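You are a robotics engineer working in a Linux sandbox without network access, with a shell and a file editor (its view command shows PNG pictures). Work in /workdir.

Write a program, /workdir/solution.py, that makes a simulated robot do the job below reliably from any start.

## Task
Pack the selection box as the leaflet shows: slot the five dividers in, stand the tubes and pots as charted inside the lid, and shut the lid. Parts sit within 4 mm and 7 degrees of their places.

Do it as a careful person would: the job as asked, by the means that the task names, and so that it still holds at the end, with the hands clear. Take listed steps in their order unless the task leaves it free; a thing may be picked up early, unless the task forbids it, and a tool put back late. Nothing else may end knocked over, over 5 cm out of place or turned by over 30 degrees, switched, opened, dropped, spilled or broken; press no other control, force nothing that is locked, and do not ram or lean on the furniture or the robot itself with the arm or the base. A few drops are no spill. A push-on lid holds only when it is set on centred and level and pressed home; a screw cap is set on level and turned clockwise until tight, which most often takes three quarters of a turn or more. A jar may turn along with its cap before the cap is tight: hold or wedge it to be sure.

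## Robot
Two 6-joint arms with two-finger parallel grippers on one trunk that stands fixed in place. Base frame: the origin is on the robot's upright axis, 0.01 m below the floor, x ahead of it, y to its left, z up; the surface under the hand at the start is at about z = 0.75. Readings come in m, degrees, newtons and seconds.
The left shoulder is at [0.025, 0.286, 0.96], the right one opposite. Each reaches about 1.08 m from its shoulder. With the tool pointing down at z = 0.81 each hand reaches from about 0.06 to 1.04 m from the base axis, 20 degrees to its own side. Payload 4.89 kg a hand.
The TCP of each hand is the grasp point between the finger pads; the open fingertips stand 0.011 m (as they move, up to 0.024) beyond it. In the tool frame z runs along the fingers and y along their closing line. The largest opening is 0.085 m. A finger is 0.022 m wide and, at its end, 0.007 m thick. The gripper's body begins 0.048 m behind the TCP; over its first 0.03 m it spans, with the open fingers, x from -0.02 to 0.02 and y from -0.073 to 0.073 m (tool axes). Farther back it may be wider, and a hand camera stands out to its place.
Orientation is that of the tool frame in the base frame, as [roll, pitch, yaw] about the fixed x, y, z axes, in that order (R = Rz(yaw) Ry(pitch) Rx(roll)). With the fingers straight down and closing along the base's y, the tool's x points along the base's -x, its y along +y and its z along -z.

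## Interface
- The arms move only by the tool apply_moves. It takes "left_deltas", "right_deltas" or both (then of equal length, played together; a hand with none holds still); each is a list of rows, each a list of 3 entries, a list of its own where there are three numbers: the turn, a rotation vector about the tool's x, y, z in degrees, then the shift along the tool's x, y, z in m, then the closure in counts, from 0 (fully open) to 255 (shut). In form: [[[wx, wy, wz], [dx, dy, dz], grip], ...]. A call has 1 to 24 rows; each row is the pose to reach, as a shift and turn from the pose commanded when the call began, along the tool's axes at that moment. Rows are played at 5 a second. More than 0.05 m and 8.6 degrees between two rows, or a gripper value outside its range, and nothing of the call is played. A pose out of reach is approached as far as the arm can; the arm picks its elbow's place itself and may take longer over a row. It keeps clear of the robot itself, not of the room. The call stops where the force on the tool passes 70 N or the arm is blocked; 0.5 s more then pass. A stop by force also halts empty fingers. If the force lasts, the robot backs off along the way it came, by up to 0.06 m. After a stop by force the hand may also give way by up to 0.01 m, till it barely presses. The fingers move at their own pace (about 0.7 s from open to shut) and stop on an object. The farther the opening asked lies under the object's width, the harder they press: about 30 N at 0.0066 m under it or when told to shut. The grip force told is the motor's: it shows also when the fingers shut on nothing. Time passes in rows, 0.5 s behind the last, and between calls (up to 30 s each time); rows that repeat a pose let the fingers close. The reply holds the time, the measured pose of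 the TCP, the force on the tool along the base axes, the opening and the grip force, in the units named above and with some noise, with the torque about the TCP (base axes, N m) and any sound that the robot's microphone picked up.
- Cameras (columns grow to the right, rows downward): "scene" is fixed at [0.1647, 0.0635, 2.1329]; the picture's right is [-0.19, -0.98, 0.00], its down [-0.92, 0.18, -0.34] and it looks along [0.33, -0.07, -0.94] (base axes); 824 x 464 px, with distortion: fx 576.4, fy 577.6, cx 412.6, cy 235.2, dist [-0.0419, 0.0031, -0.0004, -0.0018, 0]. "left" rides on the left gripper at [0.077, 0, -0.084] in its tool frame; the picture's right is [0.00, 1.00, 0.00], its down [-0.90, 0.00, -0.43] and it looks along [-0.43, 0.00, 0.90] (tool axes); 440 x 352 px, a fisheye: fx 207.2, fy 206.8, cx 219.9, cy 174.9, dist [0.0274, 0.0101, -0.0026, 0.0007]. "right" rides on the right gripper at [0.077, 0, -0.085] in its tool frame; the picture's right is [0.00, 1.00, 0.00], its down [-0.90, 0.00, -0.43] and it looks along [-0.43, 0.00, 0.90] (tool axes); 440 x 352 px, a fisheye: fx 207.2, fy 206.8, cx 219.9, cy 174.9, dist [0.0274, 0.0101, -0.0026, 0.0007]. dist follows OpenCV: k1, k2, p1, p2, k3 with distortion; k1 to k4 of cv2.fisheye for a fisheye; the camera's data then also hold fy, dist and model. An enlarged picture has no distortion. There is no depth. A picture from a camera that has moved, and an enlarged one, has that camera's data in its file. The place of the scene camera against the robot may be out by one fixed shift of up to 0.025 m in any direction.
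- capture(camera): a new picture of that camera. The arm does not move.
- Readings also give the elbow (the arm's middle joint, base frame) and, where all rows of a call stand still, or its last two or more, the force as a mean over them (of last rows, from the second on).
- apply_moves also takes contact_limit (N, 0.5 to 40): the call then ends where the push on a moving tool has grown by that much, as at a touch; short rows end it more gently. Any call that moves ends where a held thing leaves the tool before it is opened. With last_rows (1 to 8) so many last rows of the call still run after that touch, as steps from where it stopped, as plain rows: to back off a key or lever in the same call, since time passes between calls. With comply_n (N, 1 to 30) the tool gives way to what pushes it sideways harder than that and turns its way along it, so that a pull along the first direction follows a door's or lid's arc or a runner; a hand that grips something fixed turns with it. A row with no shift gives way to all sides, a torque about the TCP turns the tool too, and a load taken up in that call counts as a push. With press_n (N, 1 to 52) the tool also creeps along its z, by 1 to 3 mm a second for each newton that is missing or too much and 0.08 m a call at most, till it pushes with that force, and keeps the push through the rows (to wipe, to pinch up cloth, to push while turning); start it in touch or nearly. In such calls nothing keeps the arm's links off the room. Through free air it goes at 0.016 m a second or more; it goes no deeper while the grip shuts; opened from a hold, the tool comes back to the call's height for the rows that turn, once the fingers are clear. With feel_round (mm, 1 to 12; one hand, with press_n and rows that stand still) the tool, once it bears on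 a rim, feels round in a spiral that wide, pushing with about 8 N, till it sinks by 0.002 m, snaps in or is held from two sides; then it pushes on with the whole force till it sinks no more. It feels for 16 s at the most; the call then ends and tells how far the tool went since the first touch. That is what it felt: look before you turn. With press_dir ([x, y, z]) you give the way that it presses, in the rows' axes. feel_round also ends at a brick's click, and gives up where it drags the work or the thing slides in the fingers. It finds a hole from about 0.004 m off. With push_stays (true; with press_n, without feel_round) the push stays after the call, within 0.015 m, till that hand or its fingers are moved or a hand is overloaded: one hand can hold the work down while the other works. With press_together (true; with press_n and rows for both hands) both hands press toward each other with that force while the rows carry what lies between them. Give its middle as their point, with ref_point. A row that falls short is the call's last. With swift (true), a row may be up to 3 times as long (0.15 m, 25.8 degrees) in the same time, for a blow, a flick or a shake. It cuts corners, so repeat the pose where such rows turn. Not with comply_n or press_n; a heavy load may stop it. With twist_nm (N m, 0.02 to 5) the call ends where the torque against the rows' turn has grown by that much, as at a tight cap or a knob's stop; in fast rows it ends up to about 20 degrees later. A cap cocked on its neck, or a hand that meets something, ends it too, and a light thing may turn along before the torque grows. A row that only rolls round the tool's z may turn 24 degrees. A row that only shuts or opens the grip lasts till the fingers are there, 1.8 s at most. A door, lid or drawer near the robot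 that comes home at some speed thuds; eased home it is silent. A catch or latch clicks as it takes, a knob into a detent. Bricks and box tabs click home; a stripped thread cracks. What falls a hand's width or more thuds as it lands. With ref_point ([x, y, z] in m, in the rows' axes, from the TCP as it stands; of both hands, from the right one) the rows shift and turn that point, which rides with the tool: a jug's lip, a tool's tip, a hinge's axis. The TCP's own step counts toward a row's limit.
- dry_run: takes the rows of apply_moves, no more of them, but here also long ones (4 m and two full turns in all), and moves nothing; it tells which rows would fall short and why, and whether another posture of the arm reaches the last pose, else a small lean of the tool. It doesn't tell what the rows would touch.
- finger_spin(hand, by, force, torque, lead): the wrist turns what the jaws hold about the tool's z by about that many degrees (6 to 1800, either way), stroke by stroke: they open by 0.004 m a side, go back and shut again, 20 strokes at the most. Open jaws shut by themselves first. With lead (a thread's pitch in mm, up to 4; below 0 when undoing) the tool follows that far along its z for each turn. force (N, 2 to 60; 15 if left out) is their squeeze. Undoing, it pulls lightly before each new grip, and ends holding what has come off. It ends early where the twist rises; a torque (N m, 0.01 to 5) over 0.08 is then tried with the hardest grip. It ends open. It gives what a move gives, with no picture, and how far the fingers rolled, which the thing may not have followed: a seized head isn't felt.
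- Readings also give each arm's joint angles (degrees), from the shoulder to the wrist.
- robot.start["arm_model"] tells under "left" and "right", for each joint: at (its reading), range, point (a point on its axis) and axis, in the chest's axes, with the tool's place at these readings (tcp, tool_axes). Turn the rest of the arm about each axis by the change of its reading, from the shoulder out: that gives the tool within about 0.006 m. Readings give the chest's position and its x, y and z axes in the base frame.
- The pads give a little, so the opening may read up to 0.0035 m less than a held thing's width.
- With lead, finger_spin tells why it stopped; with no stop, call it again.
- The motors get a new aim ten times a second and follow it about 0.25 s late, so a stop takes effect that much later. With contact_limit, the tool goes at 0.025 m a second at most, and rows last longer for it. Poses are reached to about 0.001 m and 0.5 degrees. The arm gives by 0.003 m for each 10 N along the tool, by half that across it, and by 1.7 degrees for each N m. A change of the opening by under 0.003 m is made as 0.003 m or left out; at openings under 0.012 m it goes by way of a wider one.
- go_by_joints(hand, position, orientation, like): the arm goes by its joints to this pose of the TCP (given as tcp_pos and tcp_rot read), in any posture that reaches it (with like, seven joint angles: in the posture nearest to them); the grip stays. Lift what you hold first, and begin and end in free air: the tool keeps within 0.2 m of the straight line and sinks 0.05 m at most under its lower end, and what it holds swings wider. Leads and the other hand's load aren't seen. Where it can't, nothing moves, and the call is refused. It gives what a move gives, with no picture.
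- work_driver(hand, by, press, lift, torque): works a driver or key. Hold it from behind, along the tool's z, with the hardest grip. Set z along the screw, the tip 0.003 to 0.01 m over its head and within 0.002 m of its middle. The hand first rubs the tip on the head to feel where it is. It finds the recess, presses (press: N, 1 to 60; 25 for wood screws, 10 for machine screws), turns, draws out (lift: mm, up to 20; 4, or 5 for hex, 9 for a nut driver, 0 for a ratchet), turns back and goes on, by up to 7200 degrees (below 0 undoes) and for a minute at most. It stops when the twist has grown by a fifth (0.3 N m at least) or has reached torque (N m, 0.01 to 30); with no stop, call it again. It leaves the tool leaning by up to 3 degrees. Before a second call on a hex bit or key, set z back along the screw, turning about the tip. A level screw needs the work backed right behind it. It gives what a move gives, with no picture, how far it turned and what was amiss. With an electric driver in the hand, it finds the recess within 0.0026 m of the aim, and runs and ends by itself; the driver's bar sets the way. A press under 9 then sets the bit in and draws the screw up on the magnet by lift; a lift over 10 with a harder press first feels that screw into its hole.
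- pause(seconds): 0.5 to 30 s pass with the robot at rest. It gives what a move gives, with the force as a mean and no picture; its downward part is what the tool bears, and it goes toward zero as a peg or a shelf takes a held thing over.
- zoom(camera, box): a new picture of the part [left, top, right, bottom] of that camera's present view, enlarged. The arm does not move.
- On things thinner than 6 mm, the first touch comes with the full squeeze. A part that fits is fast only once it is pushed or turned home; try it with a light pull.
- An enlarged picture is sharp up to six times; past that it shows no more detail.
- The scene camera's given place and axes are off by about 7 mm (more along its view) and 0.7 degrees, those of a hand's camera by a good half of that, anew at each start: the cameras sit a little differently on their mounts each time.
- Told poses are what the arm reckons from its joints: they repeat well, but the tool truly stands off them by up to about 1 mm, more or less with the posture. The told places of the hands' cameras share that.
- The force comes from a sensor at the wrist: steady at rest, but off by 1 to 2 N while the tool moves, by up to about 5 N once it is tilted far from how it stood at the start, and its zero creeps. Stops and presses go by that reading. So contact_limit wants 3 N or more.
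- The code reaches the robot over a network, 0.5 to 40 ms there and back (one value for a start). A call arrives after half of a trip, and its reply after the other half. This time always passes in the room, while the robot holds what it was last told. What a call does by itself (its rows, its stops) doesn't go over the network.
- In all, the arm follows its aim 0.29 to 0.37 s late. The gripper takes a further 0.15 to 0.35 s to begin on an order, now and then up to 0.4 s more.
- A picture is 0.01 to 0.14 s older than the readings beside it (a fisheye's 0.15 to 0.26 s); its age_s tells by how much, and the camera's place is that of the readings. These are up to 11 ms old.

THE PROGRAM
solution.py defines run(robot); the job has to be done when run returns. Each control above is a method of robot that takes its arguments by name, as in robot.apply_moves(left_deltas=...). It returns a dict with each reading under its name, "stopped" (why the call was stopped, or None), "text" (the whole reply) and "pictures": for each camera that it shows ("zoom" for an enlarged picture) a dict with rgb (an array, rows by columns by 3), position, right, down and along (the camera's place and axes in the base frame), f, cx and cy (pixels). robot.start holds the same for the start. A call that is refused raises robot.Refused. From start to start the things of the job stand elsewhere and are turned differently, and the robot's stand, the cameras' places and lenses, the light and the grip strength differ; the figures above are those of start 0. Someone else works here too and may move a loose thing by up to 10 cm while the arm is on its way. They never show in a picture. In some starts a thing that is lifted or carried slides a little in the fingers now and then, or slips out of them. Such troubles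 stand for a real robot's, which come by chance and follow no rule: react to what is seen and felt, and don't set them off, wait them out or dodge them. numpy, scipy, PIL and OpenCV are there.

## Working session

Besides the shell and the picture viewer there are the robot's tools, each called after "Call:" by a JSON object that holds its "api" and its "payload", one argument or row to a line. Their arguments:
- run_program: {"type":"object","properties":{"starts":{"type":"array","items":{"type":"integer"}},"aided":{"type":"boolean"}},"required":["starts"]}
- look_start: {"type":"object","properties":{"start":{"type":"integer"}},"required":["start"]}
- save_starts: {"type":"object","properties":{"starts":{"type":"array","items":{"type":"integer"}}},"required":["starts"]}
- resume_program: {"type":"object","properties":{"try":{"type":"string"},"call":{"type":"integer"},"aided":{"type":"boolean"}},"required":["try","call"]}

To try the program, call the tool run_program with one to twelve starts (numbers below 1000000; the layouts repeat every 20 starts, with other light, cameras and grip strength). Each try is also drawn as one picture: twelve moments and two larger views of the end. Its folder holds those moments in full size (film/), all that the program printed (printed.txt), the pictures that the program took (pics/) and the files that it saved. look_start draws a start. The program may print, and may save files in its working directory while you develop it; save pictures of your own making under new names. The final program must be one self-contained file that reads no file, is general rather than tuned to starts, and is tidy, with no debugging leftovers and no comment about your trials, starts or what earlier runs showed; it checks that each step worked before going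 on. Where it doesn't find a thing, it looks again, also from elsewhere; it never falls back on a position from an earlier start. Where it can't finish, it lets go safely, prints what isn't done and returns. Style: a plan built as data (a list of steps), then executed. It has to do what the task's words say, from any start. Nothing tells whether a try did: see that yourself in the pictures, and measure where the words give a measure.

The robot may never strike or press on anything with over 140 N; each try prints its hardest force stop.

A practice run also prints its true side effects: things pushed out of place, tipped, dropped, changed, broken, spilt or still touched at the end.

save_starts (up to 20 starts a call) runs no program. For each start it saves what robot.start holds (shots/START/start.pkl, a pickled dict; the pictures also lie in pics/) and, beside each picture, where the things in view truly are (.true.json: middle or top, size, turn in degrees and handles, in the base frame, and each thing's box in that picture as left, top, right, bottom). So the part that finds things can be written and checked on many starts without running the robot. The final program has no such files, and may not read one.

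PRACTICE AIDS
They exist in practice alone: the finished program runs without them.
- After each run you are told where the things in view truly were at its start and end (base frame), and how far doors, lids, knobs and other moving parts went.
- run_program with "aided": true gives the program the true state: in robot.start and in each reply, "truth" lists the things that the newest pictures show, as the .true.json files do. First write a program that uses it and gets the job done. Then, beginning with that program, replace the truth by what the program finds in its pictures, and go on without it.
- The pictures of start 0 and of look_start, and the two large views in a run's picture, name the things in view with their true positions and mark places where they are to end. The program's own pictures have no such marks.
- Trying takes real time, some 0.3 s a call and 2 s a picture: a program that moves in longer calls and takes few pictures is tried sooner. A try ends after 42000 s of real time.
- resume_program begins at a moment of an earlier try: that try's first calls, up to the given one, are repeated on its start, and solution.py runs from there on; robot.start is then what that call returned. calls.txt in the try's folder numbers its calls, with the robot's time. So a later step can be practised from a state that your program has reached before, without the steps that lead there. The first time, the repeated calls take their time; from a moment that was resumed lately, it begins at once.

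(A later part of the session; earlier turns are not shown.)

```bash
cd /workdir && cat src/60_survey.py
```

```text
# ---------------------------------------------------------------- finding things

class Survey(Bench):
    """Finds the things and keeps track of them."""

    def __init__(self, robot):
        super().__init__(robot)
        self.chart, self.landmarks = {}, None
        self.overviews = [View(p, white_gains(p["rgb"])) for p in robot.start["pictures"].values()]

    def overview(self, arm, x, y):
        self.go(arm, shift(x, y, self.table + 0.36) @ pointing(0))
        return arm.picture()

    def search(self, name, pattern, yaws, least):
        """The rough pose of a fixture: from the last overviews, or else from new ones."""
        stands = [(arm, x, y * arm.side) for x, y in ((0.55, 0.1), (0.7, 0.3)) for arm in self.arms]
        while True:
            if self.overviews:
                pose, score = spot(self.overviews, pattern, self.table, yaws)
                dbg('search', name, pose[:2, 3], yaw_of(pose), score)
                if score > least:
                    return pose
            if not stands:
                raise Trouble(f"the {name} is not to be seen")
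            self.overviews = [self.overview(*stands.pop(0))]

    def fit_box(self, views, reach, height_error=0.0, mount_freedom=(0,) * 6, contents=()):
        freedom = (reach / 2, reach / 2, height_error, 0, 0, 200 * reach)
        fit = fit_outline(views, [BOX_SHAPE, *contents], self.box, freedom, reach,
                          self.screens("box", *self.dividers), mount_freedom=mount_freedom)
        dbg('fit_box', apply(inverse(self.box), fit.pose[:3, 3]) * 1e3, wrap(yaw_of(fit.pose) - yaw_of(self.box)), fit.share, fit.count)
        return fit

    def measure_lid(self, view):
        """Updates how far the lid stands open, if the view shows it: a touch may have swung it."""
        fit = fit_outline([view], [LID_SHAPE], self.lid(self.lid_angle), (0, 0, 0, 5, 0, 0), 0.025)
        swing = inverse(self.box) @ fit.pose
        dbg('lid', math.degrees(math.atan2(swing[1, 2], swing[2, 2])), fit.share, fit.count)
        if fit.share > 0.4 and fit.count > 20:
            self.lid_angle = math.degrees(math.atan2(swing[1, 2], swing[2, 2]))

    def whiten(self, arm, view):
        """Balances the hand's camera on the grey bench around the box."""
        around = apply(self.box, lattice(np.linspace(-0.16, 0.16, 33), np.linspace(-0.09, 0.09, 19), [0]))
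        shade = Solid(self.box, (-0.135, -0.065, -0.01), (0.135, 0.09, BOX_TOP))
        around = around[view.sees(around, [self.lid_solid(self.lid_angle), shade])]
        if len(around) > 20:
            arm.gains = arm.gains * view.whiten(around)

    def box_points(self):
        return apply(self.box, lattice(np.linspace(-BOX_X, BOX_X, 5), (-BOX_Y, 0, BOX_Y - 0.006), [BOX_TOP]))

    def find_leaflet(self):
        yaws = range(-44, 45, 2)
        rough = self.search("leaflet", LEAFLET_PATTERN, yaws[::2], 0.45)
        points = apply(rough @ turn("y", LEAFLET_LEAN), lattice([0], np.linspace(-0.27, 0.27, 7), (-0.03, 0.1, 0.22)))
        _, view = self.look_at(points, (0.42, 0.5, 0.58), slant=30)
        pose, score = spot([view], LEAFLET_PATTERN, self.table, yaws)
        dbg('leaflet', pose[:2, 3], yaw_of(pose), score)
        if score < 0.45:
            self.overviews = []
            raise Trouble("the leaflet is not where it seemed to be")
        self.leaflet = pose

    def find_box(self):
        """Finds the box near its last place, or else wherever it is."""
        if self.box is None or not self.look_for_box(self.box):
            if not self.look_for_box(self.search("box", BOX_PATTERN, range(0, 360, 4), 0.35)):
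                raise Trouble("the box is not where it seemed to be")

    def look_for_box(self, guess):
        """Measures the box's place if it is within some centimetres of the guess; returns whether it is."""
        last, fits = self.box, []
        self.set_box(guess)
        arm, view = self.look_at(surround(self.box_points(), 0.015), (0.33, 0.4), self.screens("box", *self.parts))
        self.whiten(arm, view)
        for along in (0, -0.04, 0.04):
            self.set_box(guess @ shift(along))
            self.set_box(self.fit_box([view], 0.03, 0.015 * (last is None)).pose)
            fits.append(self.fit_box([view], 0.008, 0.015 * (last is None)))
        fit = max(fits, key=lambda one: one.share * one.count)
        if fit.share < 0.7:
            self.set_box(last)
            self.overviews = []
            return False
        self.set_box(fit.pose)
        self.table = self.box[2, 3]
        self.measure_lid(view)
        return True

    def track_box(self, view):
        """Brings the box's place up to date from a close view, with a wider look if it has moved."""
        grid = [Shape(apply(one.place, one.shapes[0].corners), (is_pale,), (0, BOX_TOP))
                for one in self.dividers if all(other.packed for other in self.dividers)]
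        for looked in (False, True):
            fit = self.fit_box([view], 0.005, contents=grid)
            if fit.share > (0.42 if grid else 0.7) and distance(fit.pose, self.box) < 0.004:
                self.set_box(fit.pose)
                return
            if not looked:
                dbg('BOX MOVED?')
                self.find_box()

    def calibrate(self, arm):
        """Finds how a hand's camera truly sits, from unlike views of the box."""
        views, used = [], []
        options = [(pose, seen.mean() - slant / 400) for pose, slant, seen
                   in self.viewpoints(arm, self.box_points(), (0.28, 0.36), self.screens("box"))]
        for _ in range(5):
            pose, _ = max(options, key=lambda option: 150 * option[1] + min(
                [angle(option[0], p) + 60 * norm(option[0][:3, 2] - p[:3, 2]) for p in used], default=0))
            used.append(pose)
        headings = arm.posture(used + [arm.aim])[1]
        order = np.argsort(headings[:-1])
        for k in order if headings[-1] < headings[:-1].mean() else order[::-1]:
            self.go(arm, used[k])
            views.append(arm.picture(surround(apply(self.box, BOX_SHAPE.corners), 0.025)))
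            self.whiten(arm, views[-1])
        fit = self.fit_box(views, 0.016, 0.01, (0.004,) * 3 + (0.5,) * 3)
        dbg('mount', fit.remount[:3, 3] * 1e3, Rotation.from_matrix(fit.remount[:3, :3]).as_rotvec(degrees=True), 'box', fit.pose[:3, 3], yaw_of(fit.pose))
        if fit.share < 0.6:
            self.find_box()
            raise Trouble("the views of the box do not agree")
        arm.mount, self.table = arm.mount @ fit.remount, fit.pose[2, 3]
        self.set_box(fit.pose)
        for view in views:
            self.scan(view)

    def read_chart(self):
        """Reads which sweet goes where: rings are tubes and discs are pots."""
        cells = list(itertools.product((1, -1), range(-2, 3)))
        marks = np.array([(0.045 * column, -0.0535 - 0.0208 * row, LID_DEPTH - WALL) for row, column in cells])
        lid = self.lid(self.lid_angle)
        rim = [Solid(lid, (-BOX_X, y, 0), (BOX_X, y + WALL, LID_DEPTH)) for y in (-2 * BOX_Y, -WALL)]
        rim.append(Solid(lid, (-BOX_X, -2 * BOX_Y, LID_DEPTH), (BOX_X, 0, LID_DEPTH + 0.01)))
        rim += [Solid(lid, (x, -2 * BOX_Y, 0), (x + WALL, 0, LID_DEPTH)) for x in (-BOX_X, BOX_X - WALL)]
        _, view = self.look_at(apply(lid, surround(marks, 0.01)), (0.28, 0.36), screens=rim, slant=50)
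        for cell, mark in zip(cells, marks):
            ring, middle = (view.colours(apply(lid, mark + circle(r, 0))) for r in (0.01, 0.002))
            colour = max(IS_COLOUR, key=lambda name: IS_COLOUR[name](ring).mean())
            self.chart[cell] = ("pot" if IS_COLOUR[colour](middle).mean() > 0.5 else "tube", colour)
            dbg('chart', cell, self.chart[cell], IS_COLOUR[colour](ring).mean(), IS_COLOUR[colour](middle).mean())
        if set(self.chart.values()) != set(self.sweets):
            raise Trouble("the chart could not be read")

    def find_holder(self):
        rough = self.search("divider holder", HOLDER_PATTERN, range(0, 90, 5), 0.3)
        points = apply(rough, lattice(*[np.linspace(-0.1, 0.1, 5)] * 2, [0.035]))
        _, view = self.look_at(points, (0.3, 0.38))
        self.holder = spot([view], HOLDER_PATTERN, self.table, range(0, 90, 3))[0]
        fit = fit_outline([view], [HOLDER_SHAPE], self.holder, (0.01, 0.01, 0, 0, 0, 5), 0.015, self.screens())
        dbg('fit_holder', fit.share, fit.count)
        if fit.share < 0.5:
            self.holder, self.overviews = None, []
            raise Trouble("the divider holder is not where it seemed to be")

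        def filled(yaw):
            self.holder = fit.pose @ turn("z", yaw)
            top = lattice(np.linspace(-0.04, 0.04, 30), [0], [DIVIDER_HEIGHT])
            return sum(is_pale(view.colours(apply(seat, top))).mean() for seat in self.seats())
        dbg('filled', [round(filled(y), 2) for y in range(0, 360, 90)])
        self.holder = fit.pose @ turn("z", max(range(0, 360, 90), key=filled))
        for divider, seat in zip(self.dividers, self.seats()):
            divider.pose = seat
        self.scan(view)

    def scan(self, view):
        """Updates the loose sweets from a view; returns those that it shows standing."""
        fits, screens = {}, self.screens(*self.parts)
        for kind, colour, point in cap_candidates(view, self.table + 0.0435):
            sweet = self.sweets[kind, colour]
            if sweet.packed or sweet.fallen or self.holding(sweet) or not view.sees([point], screens)[0]:
                continue
            fit = fit_outline([view], sweet.shapes, shift(*point[:2], self.ground(point)),
                              (0.004, 0.004, 0, 0, 0, 0), 0.005, screens)
            dbg('  cand', sweet.name, fit.pose[:3, 3], fit.share, fit.count)
            if fit.share > 0.45 and fit.count > (fits[sweet].count if sweet in fits else 45):
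                fits[sweet] = fit
        for sweet, fit in fits.items():
            sweet.pose = fit.pose @ turn("z", 0 if sweet.pose is None else yaw_of(sweet.pose))
        return list(fits)

    def refit(self, view, part, reach=0.003):
        """Corrects a part's place on the level from a view; returns whether it showed there."""
        about = shift(*(part.pose @ part.middle)[:3, 3]) @ turn("z", yaw_of(part.pose))
        freedom = np.array([reach, reach, 0, 0, 0, 1.5])
        if slope(part.pose[:3, 2]) < 5:     # a cap shows no turn, and a divider's edge hardly its ends
            freedom[0 if isinstance(part, Divider) else 5] = 0
        fit = fit_outline([view], part.shapes, part.pose, freedom, reach, self.screens(part), about)
        dbg('refit', part.name, (fit.pose - part.pose)[:2, 3] * 1e3, fit.share, fit.count, 'TRUE', true_off(part, fit.pose))
        shown = fit.share > 0.33 and fit.count > 25
        if shown:
            part.pose = fit.pose
        return shown

    def silhouette(self, view, part):
        match = part.colour_test(view.smooth)
        if isinstance(part, Divider):       # in the box and on the holder nothing else is pale
            inside = Solid(self.box, (0.004 - BOX_X, 0.004 - BOX_Y, 0.004), (BOX_X - 0.004, BOX_Y - 0.004, 0.028))
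            for backdrop in (inside, Solid(self.holder, (-0.076, -0.076, 0.003), (0.076, 0.076, 0.005))):
                match |= is_pale(view.smooth) & np.isfinite(backdrop.entry(view.eye, view.rays()))
        unlike = [other for other in self.parts if other.colour_test is not part.colour_test]
        unlike += ["table", "box"] + ["holder"] * (part.colour_test is not IS_COLOUR["orange"])
        return Silhouette(view, match, self.table, self.solids(part), self.solids(part, *unlike))

    def locate(self, part, near):
        """Works out how a part lies near a point from three views, if it is there."""
        size = np.ptp(part.skin[:, :3], axis=0).max()
        points, views = surround(surround([near], size / 3), 0.015 + size / 4), []
        for slant in (0, 40, 40):
            views.append(self.look_at(points, (0.2 + size / 3, 0.34), slant=slant, unlike=views)[1])
            self.scan(views[-1])
        part.pose = self.pose_in(views, part, near)

    def pose_in(self, views, part, near):
        """The pose near a point in which the views show the part, or None."""
        silhouettes = [self.silhouette(view, part) for view in views]
        grid = lattice(*[np.arange(-0.08, 0.08, 0.004) + x for x in near[:2]], self.table + np.arange(0, 0.07, 0.004))
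        votes = sum(one.view.at(one.view.project(grid.reshape(-1, 18, 3)), cv2.blur(np.float32(one.mask), (15, 15)))
                    for one in silhouettes).ravel().astype(float) ** 4 + 1e-9
        chance = np.random.default_rng(0)
        guesses = np.array([shift(*middle) @ turn("z", chance.uniform(0, 360))
                            @ turn("y", chance.choice((0, 0, chance.uniform(-70, 70))))
                            @ turn("x", chance.choice((0, 90, 90, 180, chance.uniform(0, 180))))
                            for middle in chance.choice(grid, 2500, p=votes / votes.sum())]) @ inverse(part.middle)
        pose, support = match_silhouettes(silhouettes, part.skin, guesses, self.table + BOX_FLOOR * self.over_box(near))
        dbg('LOCATE', part.name, support * 1e6, slope(pose[:3, 2]), 'TRUE', true_off(part, pose))
        if isinstance(part, Sweet):         # turned about its axis so that its x points up
            pose = pose @ turn("z", math.degrees(math.atan2(pose[2, 1], pose[2, 0])))
            if self.over_box(near):         # half hidden, but with nothing to mistake for it
                return pose if support > 6e-5 else None
        return part.confirm(views, pose, self.screens(part)) if support > 2e-4 else None

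    def find(self, parts, near, spread):
        """Looks over the bench, outward from a point, till each of the parts has been seen."""
        places = bench_grid(self.table + 0.03, 0.03, (0.33, 1.15), (-0.6, 0.65)).reshape(-1, 3)
        fixtures = self.screens("box", *self.parts)
        places = places[np.min([solid.gap(places) for solid in fixtures], 0) > 0.01]
        odds, tried = np.exp(-norm((places - near)[:, :2]) / spread), []
        close = norm(places[:, None] - places) < 0.16
        for look in range(14):
            if all(part.pose is not None for part in parts):
                return
            group = close[(close @ odds).argmax()]
            _, view = self.look_at(places[group], (0.33, 0.42), fixtures, weights=odds[group], over=0.2)
            self.scan(view)
            shown = view.sees(surround(places, 0.015), fixtures).reshape(len(places), -1)
            odds[shown.all(1)] *= 0.01
            odds[group] *= 0.5
            for part in parts:
                if part.pose is None and (part.last_seen is not None or look > 5):
                    patches = self.silhouette(view, part).patches(self.table + 0.02, 1.5e-4)
                    dbg('patches', part.name, patches[:, :2])
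                    for patch in sorted(patches, key=lambda point: norm(point - near))[:2]:
                        if part.pose is None and all(norm(patch - other) > 0.03 for other in tried):
                            tried.append(patch)
                            self.locate(part, patch)
        missing = [part.name for part in parts if part.pose is None]
        if missing:
            raise Trouble("not to be seen: " + ", ".join(missing))

    def find_sweets(self):
        self.find(list(self.sweets.values()), self.box[:3, 3] + (0, -0.15, 0), 0.15)
        self.landmarks = np.array([part.pose[:2, 3] for part in self.parts] + list(self.box_points()[:, :2]))
```

```bash
cd /workdir && sed -n 1,330p src/70_pack.py
```

```text
# ---------------------------------------------------------------- choosing grips

# Ways up from a part: how far the hand first goes aside, how far its rise then slants, and
# whether it backs away from the lid as it rises.
STRAIGHT = ((0, 0, False),)
UPRIGHT = STRAIGHT + ((0, 0, True),)
SLANTING = UPRIGHT + ((0, 20, False), (0, -20, False))
FROM_UNDER_THE_LID = tuple((aside, 0, False) for aside in (-0.07, -0.045, -0.025, 0.025, 0.045, 0.07))
BOX_GIVE = 0.04     # how far the light box may be eased aside by its lid where there is no other way


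@dataclass
class Stand:
    """How a hand comes down on a part, or on the part's place."""
    tool: np.ndarray       # the tool's pose in the frame of the part or place
    aside: np.ndarray      # from there to where the hand begins to rise
    lift: np.ndarray       # from there to where it hovers
    cost: float
    opening: float = 0.0
    heading: float = 0.0

    def low(self, pose):
        return pose @ self.tool

    def knee(self, pose):
        return shift(*self.aside) @ self.low(pose)

    def high(self, pose):
        return shift(*self.lift) @ self.knee(pose)


class Planner(Survey):
    """Chooses the arm, the grip and the way for each carry."""

    def lean(self, pose):
        """How far the way up from a pose goes aside for each metre: the open lid overhangs its back."""
        x, y, _ = apply(inverse(self.box), pose[:3, 3])
        return 0.45 * self.box[:3, 1] * (abs(x) < BOX_X + 0.08 and BOX_Y < y < 0.2)

    def stands(self, arm, part, pose, grasp, openings, ways=STRAIGHT):
        """The clear ways to have the hand, with this grasp, on the part if it were at the pose."""
        options, lean = [], self.lean(pose)
        outward = self.box[:3, 1] * (1 if lean.any() else -1)
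        for yaw, (aside, slant, backs) in itertools.product(part.yaws, ways):
            tool = turn("z", yaw) @ grasp.tool
            _, closing, along = (pose @ tool)[:3, :3].T
            across = unit(np.cross(closing, UP))
            rise = np.cross(across, closing)
            off_the_lid = aside * across @ outward >= 0.7 * abs(aside) and (lean.any() or not backs)
            if slope(-along) < 66 and rise[2] > 0.55 and off_the_lid:
                knee = aside * across + (0.1 * abs(aside) + 0.012 * backs) * rise
                lift = 0.05 * (rise + math.tan(math.radians(slant)) * across + backs * lean)
                cost = (abs(slant) + slope(-along)) / 30 + 3 * abs(closing[2]) + 30 * norm(knee)
                options.append(Stand(tool, knee, lift, cost))
        if not options:
            return []
        paths = np.array([[shift(*grasp.graze * unit(o.lift) + a * o.aside + b * o.lift) @ o.low(pose)
                           for a, b in ((0, 0), (1, 0), (1, 0.33), (1, 0.67), (1, 1))] for o in options])
        spans, headings, _ = arm.posture(paths.reshape(-1, 4, 4))
        spans, headings = spans.reshape(-1, 5).max(1), headings[::5]
        reached = np.flatnonzero(np.isfinite(spans))
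        if not len(reached):
            return []
        paths, found = paths[reached], []
        beyond = [shift(*rise * (UP + lean)) @ paths[:, -1:] for rise in (0.04, 0.08)]
        onward = np.concatenate([paths, *beyond], 1)
        load = moved_balls(inverse(grasp.tool), part.balls)
        fixed, tall = self.solids(part, "lid"), self.solids(part, "lid", "table", "box", "holder", *self.dividers)
        lid, first = [self.lid_solid(self.lid_angle)], int(ways is FROM_UNDER_THE_LID)
        brush = np.maximum(0.005 - self.link_gaps(arm, paths[:, 0], lid), 0)
        rest_clear = ((least_gaps(paths, load, tall).min(1) > -0.003)
                      & (least_gaps(onward[:, first:], load, lid).min(1) > 0.002) & (brush < BOX_GIVE))
        for rank, opening in enumerate(openings):
            hand = arm.body(opening)
            to_lid = least_gaps(onward, hand, lid)
            push = np.maximum(0.004 - to_lid[:, 0], 0)
            if first and lean.any():
                to_lid[:, 0] = np.where(push < BOX_GIVE, 0.05, 0)
            least = self.clearance(arm, paths.reshape(-1, 4, 4), hand, fixed).reshape(-1, 5).min(1)
            room = np.minimum(least_gaps(paths, hand, tall).min(1), to_lid.min(1) - 0.002)
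            clear = (np.minimum(least, room) > 0.0015) & rest_clear
            costs = (rank + 0.02 / np.clip(room, 0.001, 0.025) + 500 * (push + brush)
                     + 100 * np.maximum(spans[reached] - 0.8, 0))
            found += [replace(options[k], cost=options[k].cost + cost, opening=opening, heading=headings[k])
                      for k, cost in zip(reached[clear], costs[clear])]
        return found

    def ways_down(self, arm, part, grasp, poses):
        """The (stand, pose) pairs with which a part so held can be set down at one of the poses."""
        return [(stand, pose) for pose in poses for stand in self.stands(arm, part, pose, grasp, [grasp.release])]

    def best_way_down(self, arm, poses):
        heading = arm.posture([arm.aim])[1][0]
        return min(self.ways_down(arm, arm.load, arm.grasp, poses), default=None,
                   key=lambda way: carry_cost(heading, way[0]))

    def free_spots(self, part, near):
        """Some bare spots between the things on the bench, within reach of both arms if may be."""
        border = cv2.convexHull(np.float32(self.landmarks))
        spots = np.array([spot for spot in bench_grid(self.table, 0.02).reshape(-1, 3)
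                          if cv2.pointPolygonTest(border, spot[:2].tolist(), False) >= 0])
        room = np.min([solid.gap(spots + z * UP) for solid in self.solids("table", part) for z in (0.01, 0.1)], 0)
        reach = np.max([norm((spots - arm.shoulder)[:, :2]) for arm in self.arms], 0)
        costs = 2 * norm((spots - near)[:, :2]) + 10 * np.maximum(reach - 0.85, 0) - 40 * np.minimum(room, 0.1)
        for _ in range(3):
            best = spots[costs.argmin()]
            costs[norm(spots - best) < 0.07] = np.inf
            yield best

    def rests(self, part, near):
        """Lists of poses at which the part may be left on the bench, the better kind first."""
        spots, solids = list(self.free_spots(part, near)), self.solids("table", part)
        for attitudes in part.attitudes():
            poses = np.array([shift(*spot) @ attitude for spot in spots for attitude in attitudes])
            yield poses[least_gaps(poses, part.balls, solids) > 0.015]

    def final_grasps(self, arm, part):
        """The grasps with which the arm can put the part in its place, at the cost of doing so."""
        found = []
        for grasp in part.grasps():
            costs = [stand.cost for stand, _ in self.ways_down(arm, part, grasp, [self.box @ part.place])]
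            found += [replace(grasp, tool=turn("z", yaw) @ grasp.tool, cost=grasp.cost + min(costs))
                      for yaw in part.yaws if costs]
        return sorted(found, key=lambda grasp: grasp.cost)

    def second_grasps(self, giver, grasp, finals):
        """Those of the grasps 'finals' that the other hand can take beside the giver's."""
        first = [Cluster(moved_balls(grasp.tool @ shift(z=-back), giver.body(grasp.release))) for back in (0, 0.02)]
        for final in finals:
            way = [final.tool @ shift(z=-back) for back in (0, 0.02, 0.05)]
            if (least_gaps(way, self.other(giver).body(final.openings[0]), first).min() > 0.007
                    and grasp.tool[:3, 2] @ final.tool[:3, 2] < 0.6):
                yield final

    def meeting(self, giver, final):
        """The best pose in the air for the giver's part to be taken over at, or None."""
        taker, tools = self.other(giver), (giver.grasp.tool, final.tool)
        apart = unit(tools[0][:3, 2] - tools[1][:3, 2])
        third = unit(np.cross(apart, tools[0][:3, 2] + tools[1][:3, 2] + 0.01 * tools[0][:3, 1]))
        level = frame(np.array([giver.side * third, -giver.side * apart, np.cross(apart, third)]))
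        choices = list(itertools.product(self.free_spots(giver.load, np.array([0.55, 0, 0])), (0.08, 0.12, 0.17, 0.24),
                                         (0, 25, -25, 50, -50), (0, -25, 25, -50), (0, 20, -20)))
        poses = np.array([shift(*spot + z * UP) @ turn("z", yaw) @ turn("y", pitch) @ turn("x", roll) @ level
                          for spot, z, yaw, pitch, roll in choices])
        costs = np.array([15 * z + (abs(yaw) + abs(pitch) + abs(roll)) / 50 for _, z, yaw, pitch, roll in choices])
        links = []
        for arm, tool, body in zip((giver, taker), tools, (giver.body(), taker.body(0.03))):
            for back in (0.06, 0):
                at = poses @ tool @ shift(z=-back)
                spans, _, centres = arm.posture(at)
                costs[(self.clearance(arm, at, body, self.solids()) < 0.025) | (spans > 0.8)] = np.inf
            links.append(centres)
        costs[norm(links[0][:, :, None] - links[1][:, None]).min((1, 2)) < 0.16] = np.inf
        return poses[costs.argmin()] if np.isfinite(costs.min()) else None

    def best_pick(self, part, grasps, ways, onward):
        """The best (arm, grasp, stand) to take the part with, given what it costs to go on."""
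        best = (np.inf, None)
        for grasp, arm in itertools.product(grasps, self.arms):
            base, coming = grasp.cost + distance(arm.aim, part.pose), grasp.before_shutting()
            tilt = min(slope(-(part.pose @ turn("z", yaw) @ coming.tool)[:3, 2]) for yaw in part.yaws)
            if base + 1.6 + tilt / 30 < best[0]:
                picks = self.stands(arm, part, part.pose, coming, grasp.openings, ways)
                if picks and base + 0.8 + min(pick.cost for pick in picks) < best[0]:
                    for pick, cost in zip(picks, onward(arm, grasp, picks)):
                        if base + pick.cost + cost < best[0]:
                            best = (base + pick.cost + cost, (arm, grasp, pick))
        return best[1]

    def plan_pick(self, part):
        """A pick by which the part can go straight in, else to the other hand, else to a bare spot; or None."""
        def down_at(poses):
            def costs(arm, grasp, picks):
                puts = [stand for stand, _ in self.ways_down(arm, part, grasp, poses)]
                return [min((carry_cost(pick.heading, put) for put in puts), default=np.inf) for pick in picks]
            return costs

        def handed_over(finals):
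            def costs(arm, grasp, picks):
                final = next(self.second_grasps(arm, grasp, finals[arm]), None)
                return [final.cost + abs(pick.heading) / 200 if final else np.inf for pick in picks]
            return costs

        def schemes(ways):
            """The grasps to choose from and what it costs to go on with them, the simplest first."""
            grasps = part.grasps() + part.odd_grasps()
            if slope(part.pose[:3, 2]) < 25:
                yield part.grasps(), down_at([self.box @ part.place])
            if isinstance(part, Divider):
                yield grasps, handed_over({arm: self.final_grasps(self.other(arm), part) for arm in self.arms})
            for rests in self.rests(part, part.pose[:3, 3]):
                yield grasps, down_at(rests)

        for ways in (SLANTING if isinstance(part, Sweet) else UPRIGHT, FROM_UNDER_THE_LID):
            for grasps, onward in schemes(ways):
                plan = self.best_pick(part, grasps, ways, onward)
                if plan:
                    return plan
        return None

    def plan_push(self, part):
        """The (arm, pose of its shut fingers beside the part, shift) that pushes the part toward most room."""
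        points, others = apply(part.pose, part.balls[:, :3]), self.solids(part, "table")
        middle = points.mean(0)
        heights = np.unique(np.maximum((middle[2] - 0.004, points[:, 2].max() - 0.006), self.table + 0.001))

        def crowding(axes):
            moved = points + np.array([[0.02 * axes[:3, 0]], [0.04 * axes[:3, 0]]])
            return np.exp(-np.min([solid.gap(moved) for solid in others], 0) / 0.01).mean()

        for axes in sorted((turn("z", yaw_of(part.pose) + yaw) for yaw in range(0, 360, 30)), key=crowding):
            back = ((points - middle) @ axes[:3, 0]).min() - 0.02
            behind = shift(*middle[:2]) @ axes @ shift(back)
            for tilt, z, aside, heading, arm in itertools.product((0, 25, -25, 45), heights, (0, 0.005, -0.005),
                                                                  (90, -90, 0, 180), self.arms):
                low, way = behind @ shift(y=aside) @ turn("z", heading) @ pinch(0, z, tilt, 0.0), 0.05 * axes[:3, 0]
                path = [shift(*k * way + rise * UP) @ low for k in (0, 0.5, 1) for rise in (0, 0.05)]
                if self.clearance(arm, path, arm.body(0.0), others).min() > 0.002:
                    return arm, low, way
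        raise Trouble(f"no hand can get at the {part.name}")


def carry_cost(heading, put):
    return put.cost + abs(put.heading - heading) / 60 + abs(put.heading) / 300


# ---------------------------------------------------------------- packing

class Packer(Planner):
    """Carries the parts to their places and shuts the lid."""

    def approach(self, arm, part, stand):
        """Brings the hand over a loose part; returns whether it and its neighbours are as thought."""
        before = {other: other.pose for other in self.parts}
        outline = apply(part.pose, part.balls[:, :3])
        eye = (stand.high(part.pose) @ arm.camera)[:3, 3]
        hidden = self.lid_solid(self.lid_angle).hides(eye, outline).mean() > 0.15 or norm(stand.aside) > 0
        arm.opening = stand.opening
        if hidden or slope(unit(eye - part.pose[:3, 3])) > 60:
            view = self.look_at(surround(outline, 0.01), (0.2, 0.28, 0.36), self.screens(part), [arm])[1]
        else:
            self.go(arm, stand.high(part.pose))
            view = arm.picture(surround(outline, 0.05 if isinstance(part, Sweet) else 0.02))
        if part not in self.scan(view) and not self.refit(view, part) and not part.fallen:
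            middle = outline.mean(0)
            part.lose(part.pose)
            if (norm(self.silhouette(view, part).patches(middle[2], 1.5e-4) - middle) < 0.03).any():
                self.locate(part, middle)
            return False
        for other, pose in before.items():
            if other.pose is not None and (pose is None or distance(pose, other.pose) > 0.006):
                return False
        self.come_near(arm, stand.high(part.pose))
        return True

    def push(self, part):
        """Pushes a fallen part that no hand can grip a little way with the fingertips."""
        arm, low, way = self.plan_push(part)
        dbg('PUSH', part.name, arm.name, way)
        arm.opening = 0.0
        self.go(arm, shift(z=0.05) @ low)
        arm.settle()
        if arm.feel(low, 4, 0.002):
            arm.move(shift(z=0.001) @ arm.aim, stride=0.003)
        arm.feel(shift(*way) @ arm.aim, 4)
        arm.move(shift(z=0.05) @ arm.aim, stride=0.015)
        part.lose(shift(*way) @ part.pose)
        self.find_box()

    def take(self, part):
        """Finds the part, picks it up and returns the arm that holds it."""
        for _ in range(4):
            if part.pose is None:
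                self.find([part], part.last_seen, 0.06)
            if self.lean(part.pose).any():
                self.find_box()
            plan = self.plan_pick(part)
            if plan is None:
                self.push(part)
                continue
            arm, grasp, stand = plan
            dbg('PLAN', part.name, arm.name, stand.cost, 'tilt', slope(-stand.low(part.pose)[:3, 2]), 'w', grasp.width, grasp.tool[0, 3], stand.heading, stand.opening, stand.aside)
            if self.approach(arm, part, stand):
                break
            dbg('MOVED', part.name)
        else:
            raise Trouble(f"the {part.name} could not be got hold of")
        low, knee, high = stand.low(part.pose), stand.knee(part.pose), stand.high(part.pose)
        way = (knee, low) if norm(stand.aside) else (low,)
        touched = any(arm.feel(goal, 5 if grasp.graze else 8, 0.002 if grasp.graze else 0.005) for goal in way)
        short = distance(arm.pose, low)
        if touched and short < grasp.graze + 0.003:
            arm.move(shift(*0.0015 * unit(stand.lift)) @ arm.pose, stride=0.003)
        held = short < grasp.graze + 0.003 and arm.seize(part, grasp)
        dbg('gripped', touched, short, arm.width, arm.reading[arm.name + '_finger_force'])
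        if held:
            self.correct_hold(arm, low @ inverse(grasp.tool))
        else:
            arm.grip(stand.opening)
            part.lose(part.pose)
        arm.move(*way[:-1], high, stride=0.015)
        if norm(stand.aside[:2]) > 0.02:
            self.find_box()
        if not held:
            raise Trouble(f"the fingers missed the {part.name}")
        return arm

    def correct_hold(self, arm, pose):
        """Takes it that the held part is at the pose, as far as it can be between the pads."""
        pads = arm.pose @ shift(z=0.015)
        change = inverse(pads) @ pose @ inverse(arm.load_pose) @ pads
        pitch = math.degrees(math.atan2(change[0, 2], change[2, 2]))
        slide = pads @ shift(change[0, 3], 0, change[2, 3]) @ turn("y", pitch) @ inverse(pads)
        arm.grasp.tool = inverse(slide @ arm.load_pose) @ arm.pose

    def check_hold(self, arm, other_views=()):
        """Sees how the part sits in the fingers, for it may have slid."""
        part = arm.load
        view = arm.picture(surround(apply(arm.load_pose, part.balls[:, :3]), 0.015), of_load=True)
        edge_on = arm.grasp.width < 2 * CARD and not other_views
        freedom = (0.003, 0.0005, 0.0005, 0.3, 0, 0.3) if edge_on else (0.002, 0.0005, 0.004, 0.3, 4, 0.3)
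        fits = [fit_outline([view, *other_views], part.shapes, shift(z=-slid) @ arm.load_pose, freedom, 0.005,
                            about=arm.pose @ shift(z=0.015)) for slid in ((0,) if edge_on else (0, 0.004))]
        fit = max(fits, key=lambda one: one.count)
        dbg('in_hand', part.name, apply(inverse(arm.load_pose), fit.pose[:3, 3]) * 1e3, angle(arm.load_pose, fit.pose), fit.share, fit.count, 'was', true_off(part, arm.load_pose), 'TRUE', true_off(part, fit.pose))
        if fit.share > 0.5 and edge_on:     # just as seen: the camera errs alike on it and on the box
            arm.grasp.tool = inverse(fit.pose) @ arm.pose
        elif fit.share > 0.4:
```

```bash
cd /workdir && sed -n 331,630p src/70_pack.py
```

```text
            self.correct_hold(arm, fit.pose)

    def hand_over(self, giver):
        """Passes a divider to the other hand, held ready to go in; returns whether that can be done."""
        part, taker = giver.load, self.other(giver)
        finals = self.second_grasps(giver, giver.grasp, self.final_grasps(taker, part))
        meetings = ((final, self.meeting(giver, final)) for final in itertools.islice(finals, 6))
        final, pose = next((one for one in meetings if one[1] is not None), (None, None))
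        if final is None:
            return False
        dbg('HANDOVER', giver.name, pose[:3, 3], final.tool[:3, 3])
        self.go(giver, pose @ giver.grasp.tool)
        taker.opening = final.openings[0]
        way = self.way_to(taker, pose @ final.tool @ shift(z=-0.06))
        if not way:
            return False
        taker.move(*way)
        view = taker.picture(surround(apply(pose, part.balls[:, :3]), 0.025))
        view.screen = np.vstack([view.screen, moved_balls(giver.pose, giver.body(giver.width))])
        self.check_hold(giver, [view])
        grip = giver.load_pose @ final.tool
        if taker.feel(grip, 5, 0.005) or not taker.seize(part, final):
            taker.grip(final.openings[0])
            taker.move(grip @ shift(z=-0.06), stride=0.015)
            raise Trouble(f"the {part.name} could not be handed over")
        giver.let_go()
        giver.move(giver.aim @ shift(z=-0.06), stride=0.015)
        return True

    def lower(self, arm, low, limits=(6,)):
        """Lowers the load till it bears, harder while it is far up; returns how far over 'low' it is."""
        if not arm.feel(shift(z=0.04) @ low, 6):
            arm.settle()
        for limit in limits:
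            arm.feel(shift(z=-0.003) @ low, limit)
            dbg('seat', (arm.pose[:3, 3] - low[:3, 3]) * 1e3, arm.width)
            if arm.pose[2, 3] - low[2, 3] < 0.017:
                break
        return arm.pose[2, 3] - low[2, 3]

    def leave(self, arm, stand, pose):
        part = arm.load
        arm.let_go()
        part.pose = pose
        arm.move(shift(*stand.lift) @ arm.aim, stride=0.015)

    def put_aside(self, arm):
        """Sets the load down on a bare spot of the bench."""
        ways = (self.best_way_down(arm, rests) for rests in self.rests(arm.load, arm.load_pose[:3, 3]))
        stand, pose = next(filter(None, ways), (None, None))
        if stand is None:
            raise Trouble(f"there is no room to set the {arm.load.name} down")
        dbg('ASIDE', arm.load.name, pose[:3, 3], slope(pose[:3, 2]), slope(-stand.low(pose)[:3, 2]))
        self.go(arm, stand.high(pose))
        pose = stand.low(pose) @ inverse(arm.grasp.tool)
        self.check_hold(arm)
        if self.lower(arm, pose @ arm.grasp.tool) > 0.012:
            arm.move(shift(z=0.05) @ arm.aim, stride=0.015)
            self.scan(self.look_at(surround([pose[:3, 3]], 0.06), (0.3, 0.38))[1])
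            raise Trouble("something stands on the spot that seemed bare")
        self.leave(arm, stand, pose)

    def put_in(self, arm, stand):
        """Lowers the load into its place in the box and lets go of it."""
        part = arm.load
        self.go(arm, stand.high(self.box @ part.place))
        place = stand.low(part.place) @ inverse(arm.grasp.tool)
        self.track_box(arm.picture(apply(self.box, BOX_SHAPE.corners)))
        self.come_near(arm, stand.high(self.box @ part.place))
        self.check_hold(arm)
        divider = isinstance(part, Divider)
        for offset in (0, 0.002, -0.002) if divider else (0,):
            low = self.box @ place @ shift(offset) @ arm.grasp.tool
            if self.lower(arm, low, (6, 10, 14) if divider else (6,)) < (0.02 if divider else 0.009):
                break
            arm.move(shift(z=0.05) @ low, stride=0.015)
        else:
            self.find_box()
            raise Trouble(f"the {part.name} does not go down into its place")
        self.leave(arm, stand, self.box @ part.place)
        self.verify([part], arm.picture(apply(self.box, BOX_SHAPE.corners)), 0.004 if divider else 0.0027)
        if divider and part.packed:
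            self.come_near(arm, stand.high(self.box @ part.place))
            home = self.press_home(arm, part)
            view = arm.picture(apply(self.box, BOX_SHAPE.corners))
            self.track_box(view)
            if not (home and self.in_slot(view, part)):
                part.lose(part.pose)
        dbg('PLACED', part.name, true_off(part, self.box @ part.place), part.packed)

    def press_home(self, arm, divider):
        """Presses lightly on a divider's middle; returns whether its top is as low as it should be.

        One finger of the open hand does it: shut pads may catch the card's edge between them.
        """
        start = arm.aim
        _, closing, along = start[:3, :3].T
        aside = math.copysign(arm.width / 2 + 0.0035, -closing @ self.box[:3, 1])
        top = apply(self.box @ divider.place, (0, 0, divider.height + 0.011 * norm(along[:2])))
        low = frame(start[:3, :3], top) @ shift(0, aside, -fingertip(arm.width))
        lid = [self.lid_solid(self.lid_angle)]
        if self.clearance(arm, [low, shift(z=0.025) @ low], arm.body(), lid).min() < 0.002:
            low = shift(z=low[2, 3] - start[2, 3]) @ start @ shift(y=aside)
        arm.move(shift(z=0.025) @ low, stride=0.015)
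        arm.feel(shift(z=-0.002) @ low, 8)
        height = arm.pose[2, 3] - low[2, 3]
        dbg('pressed', height * 1e3, arm.width)
        arm.move(shift(z=0.025) @ low, start, stride=0.015)
        return height < 0.003

    def in_slot(self, view, divider):
        """Whether the divider's pale top edge shows where it belongs, as far as the view can tell."""
        place = self.box @ divider.place
        top = lattice(np.linspace(0.004 - divider.half, divider.half - 0.004, 40), [0], [divider.height])
        top = top[view.sees(apply(place, top), self.screens("box", *self.dividers))]
        lines = [apply(place @ shift(y=y), top) for y in np.linspace(-0.002, 0.002, 5)]
        dbg('in_slot', len(top), len(top) and is_pale(view.colours(lines)).mean(1).max())
        return len(top) < 5 or is_pale(view.colours(lines)).mean(1).max() > 0.5

    def verify(self, parts, view, tolerance):
        """Decides from a view of the box which of the parts are in their places."""
        for part in parts:
            part.pose, part.packed = self.box @ part.place, True
        self.track_box(view)
        for part in parts:
            if self.refit(view, part, 0.005):
                part.packed = distance(part.pose, self.box @ part.place) < tolerance
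            else:
                part.lose(part.pose)

    def pack(self, part):
        """Brings the part to its place, by way of the other hand or the bench where it has to."""
        for _ in range(6):
            if part.packed:
                return
            arm = self.holding(part) or self.take(part)
            way = self.best_way_down(arm, [self.box @ part.place])
            if way:
                self.put_in(arm, way[0])
            elif not (isinstance(part, Divider) and self.hand_over(arm)):
                self.put_aside(arm)
        if not part.packed:
            raise Trouble(f"the {part.name} does not come to stand in its place")

    def slot_divider(self, half, place):
        """Puts a divider of that half length in the place: the one in hand or in the way, else one that stands."""
        if not any(one.packed and one.place is place for one in self.dividers):
            loose = [one for one in self.dividers if one.half == half and not one.packed]
            for one in loose:
                if one.pose is None:
                    self.find([one], one.last_seen, 0.06)
            divider = min(loose, key=lambda one: (not self.holding(one),
                                                  not self.over_box((one.pose @ one.middle)[:3, 3]), one.fallen))
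            divider.place = place
            self.pack(divider)

    def fill_cell(self, row, column):
        sweet = self.sweets[self.chart[row, column]]
        sweet.place = shift(column * PITCH, row * PITCH / 2, BOX_FLOOR)
        self.pack(sweet)

    def inspect(self):
        """Looks over the packed box and puts right any part that is out of its place."""
        for part in self.parts:
            self.pack(part)
        _, view = self.look_at(self.box_points(), (0.26, 0.32), self.screens("box", *self.parts))
        self.verify(self.sweets.values(), view, 0.0027)
        dbg('INSPECT', [None if s.pose is None else round(distance(s.pose, self.box @ s.place) * 1e3, 1) for s in self.sweets.values()])
        for divider in [one for one in self.dividers if not self.in_slot(view, one)]:
            divider.lose(divider.pose)
            self.pack(divider)
        for sweet in self.sweets.values():
            if not sweet.packed:
                cap = apply(self.box @ sweet.place, circle(sweet.radius, sweet.height))
                arm, _ = self.look_at(cap, (0.22, 0.28))
                self.verify([sweet], arm.picture(apply(self.box, BOX_SHAPE.corners)), 0.003)
                self.pack(sweet)

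    def lid_way(self, arm, x, hand):
        """Poses of the shut fingers, turned like the hand, that follow the lid's back as it shuts."""
        body, way = arm.body(0.0), []
        for opened in np.linspace(self.lid_angle + 12, 0, 13):
            tips = apply(self.lid(opened), lattice([x], [-0.076], LID_DEPTH + np.arange(0, 0.05, 0.001)))
            poses = np.array([frame(hand[:3, :3], tip) for tip in tips]) @ shift(z=-fingertip(0.0))
            free = self.clearance(arm, poses, body, [self.lid_solid(opened)]) > -0.0005
            if not free.any():
                return None
            way.append(poses[free.argmax()])
        way = [shift(z=0.05) @ way[0]] + way + [shift(z=0.06) @ way[-1]]
        room = self.clearance(arm, way, body, self.solids("lid", "box", *self.parts)).min()
        spans, headings, _ = arm.posture(way)
        return way if room > 0.012 and spans.max() < MAX_SPAN - 0.004 and np.ptp(headings) < 90 else None

    def shut_lid(self):
        """Pushes the lid over from behind and presses it till its catch holds it."""
        def awkwardness(choice):
            arm, x, heading, tilt = choice
            return (abs(tilt) / 10 + 20 * abs(x) + (heading % 180 != 90) + distance(arm.aim, self.box)
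                    + abs(wrap(yaw_of(self.box) + heading)) / 300)
        if any(part.pose is None or self.holding(part) or distance(part.pose, self.box @ part.place) > 0.008
               for part in self.parts):
            raise Trouble("not everything is in the box")
        choices = list(itertools.product(self.arms, (0, -0.05, 0.05), range(0, 360, 45), (0, 15, -15, 30, -30, 40)))
        for force in (8, 20, 40):
            self.look_for_box(self.box)
            ways = ((arm, self.lid_way(arm, x, self.box @ pointing(heading, tilt)))
                    for arm, x, heading, tilt in sorted(choices, key=awkwardness))
            arm, way = next((one for one in ways if one[1]), (None, None))
            if arm is None:
                raise Trouble("no hand can get behind the lid")
            rows = [row for a, b in zip(way, way[1:-1]) for row in arm.leg(a, b, 0.01)]
            arm.opening = 0.0
            self.go(arm, way[0])
            arm.settle()
            arm.play(rows + [shift(z=-0.0005 * force) @ rows[-1]], contact_limit=force)
            dbg('lid end', (arm.pose[:3, 3] - rows[-1][:3, 3]) * 1e3)
            arm.move(shift(z=0.06) @ arm.aim)
            if self.lid_is_shut():
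                self.lid_angle = 0.0
                return
        raise Trouble("the lid does not stay shut")

    def lid_is_shut(self):
        """Whether the lid's walls are seen to sit on the box at the front."""
        wall = lattice(np.linspace(-0.11, 0.11, 23), [-BOX_Y], [BOX_TOP + 0.004])
        ends = lattice((-BOX_X, BOX_X), np.linspace(-0.04, -0.01, 10), [BOX_TOP + 0.004])
        points, shut = apply(self.box, np.vstack([wall, ends])), [self.lid_solid(0.0)]
        _, view = self.look_at(points, (0.26, 0.32), shut, slant=45)
        seen = points[view.sees(points, shut)]
        dbg('lid shut?', len(seen), len(seen) and is_mint(view.colours(seen + 0.006 * UP)).mean())
        return len(seen) > 0 and is_mint(view.colours(seen + 0.006 * UP)).mean() > 0.6

    def unload(self):
        for arm in self.arms:
            if arm.load:
                self.put_aside(arm)

    def clear_hands(self):
        """Parks both arms; a load that found no better spot is first set down where it is."""
        for arm in self.arms:
            if arm.load:
                start = arm.aim
                arm.feel(shift(z=self.table - start[2, 3]) @ start, 4, 0.005)
                arm.let_go()
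                arm.move(start, stride=0.015)
        for arm in self.arms:
            self.park(arm)


# ---------------------------------------------------------------- the plan

@dataclass
class Step:
    name: str
    action: Callable
    arguments: tuple = ()
    attempts: int = 4
    vital: bool = True      # whether the later steps depend on it


def make_plan(packer):
    plan = [Step("find the leaflet", packer.find_leaflet),
            Step("find the box", packer.find_box),
            Step("calibrate the right camera", packer.calibrate, (packer.arms[1],)),
            Step("calibrate the left camera", packer.calibrate, (packer.arms[0],)),
            Step("find the dividers", packer.find_holder),
            Step("read the chart in the lid", packer.read_chart),
            Step("find the tubes and pots", packer.find_sweets),
            Step("slot in the long divider", packer.slot_divider, (LONG_HALF, shift(z=BOX_FLOOR)))]
    plan += [Step(f"slot in short divider {k + 1}", packer.slot_divider,
                  (SHORT_HALF, shift((k - 1.5) * PITCH, 0, BOX_FLOOR) @ turn("z", 90))) for k in range(4)]
    plan += [Step(f"fill cell {column + 3} of the {name} row", packer.fill_cell, (row, column))
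             for row, name in ((1, "back"), (-1, "front")) for column in range(-2, 3)]
    return plan + [Step("check the packing", packer.inspect, attempts=2, vital=False),
                   Step("shut the lid", packer.shut_lid, attempts=2)]


def attempt(step, refusal):
    """Carries a step out, again if it goes wrong; returns whether it worked."""
    for _ in range(step.attempts):
        try:
            step.action(*step.arguments)
            return True
        except (Trouble, refusal) as trouble:
            print(f"{step.name}: {trouble}")
            dbg('FAIL', step.name, trouble)
    return False


def run(robot):
    packer = Packer(robot)
    plan, undone = make_plan(packer), []
    for step in plan:
        if any(failed.vital for failed in undone) or not attempt(step, robot.Refused):
            undone.append(step)
    for step in (Step("set down what is held", packer.unload), Step("clear the hands", packer.clear_hands)):
        attempt(step, robot.Refused)
    print("Not done: " + "; ".join(step.name for step in undone) if undone else "The box is packed and shut.")
```

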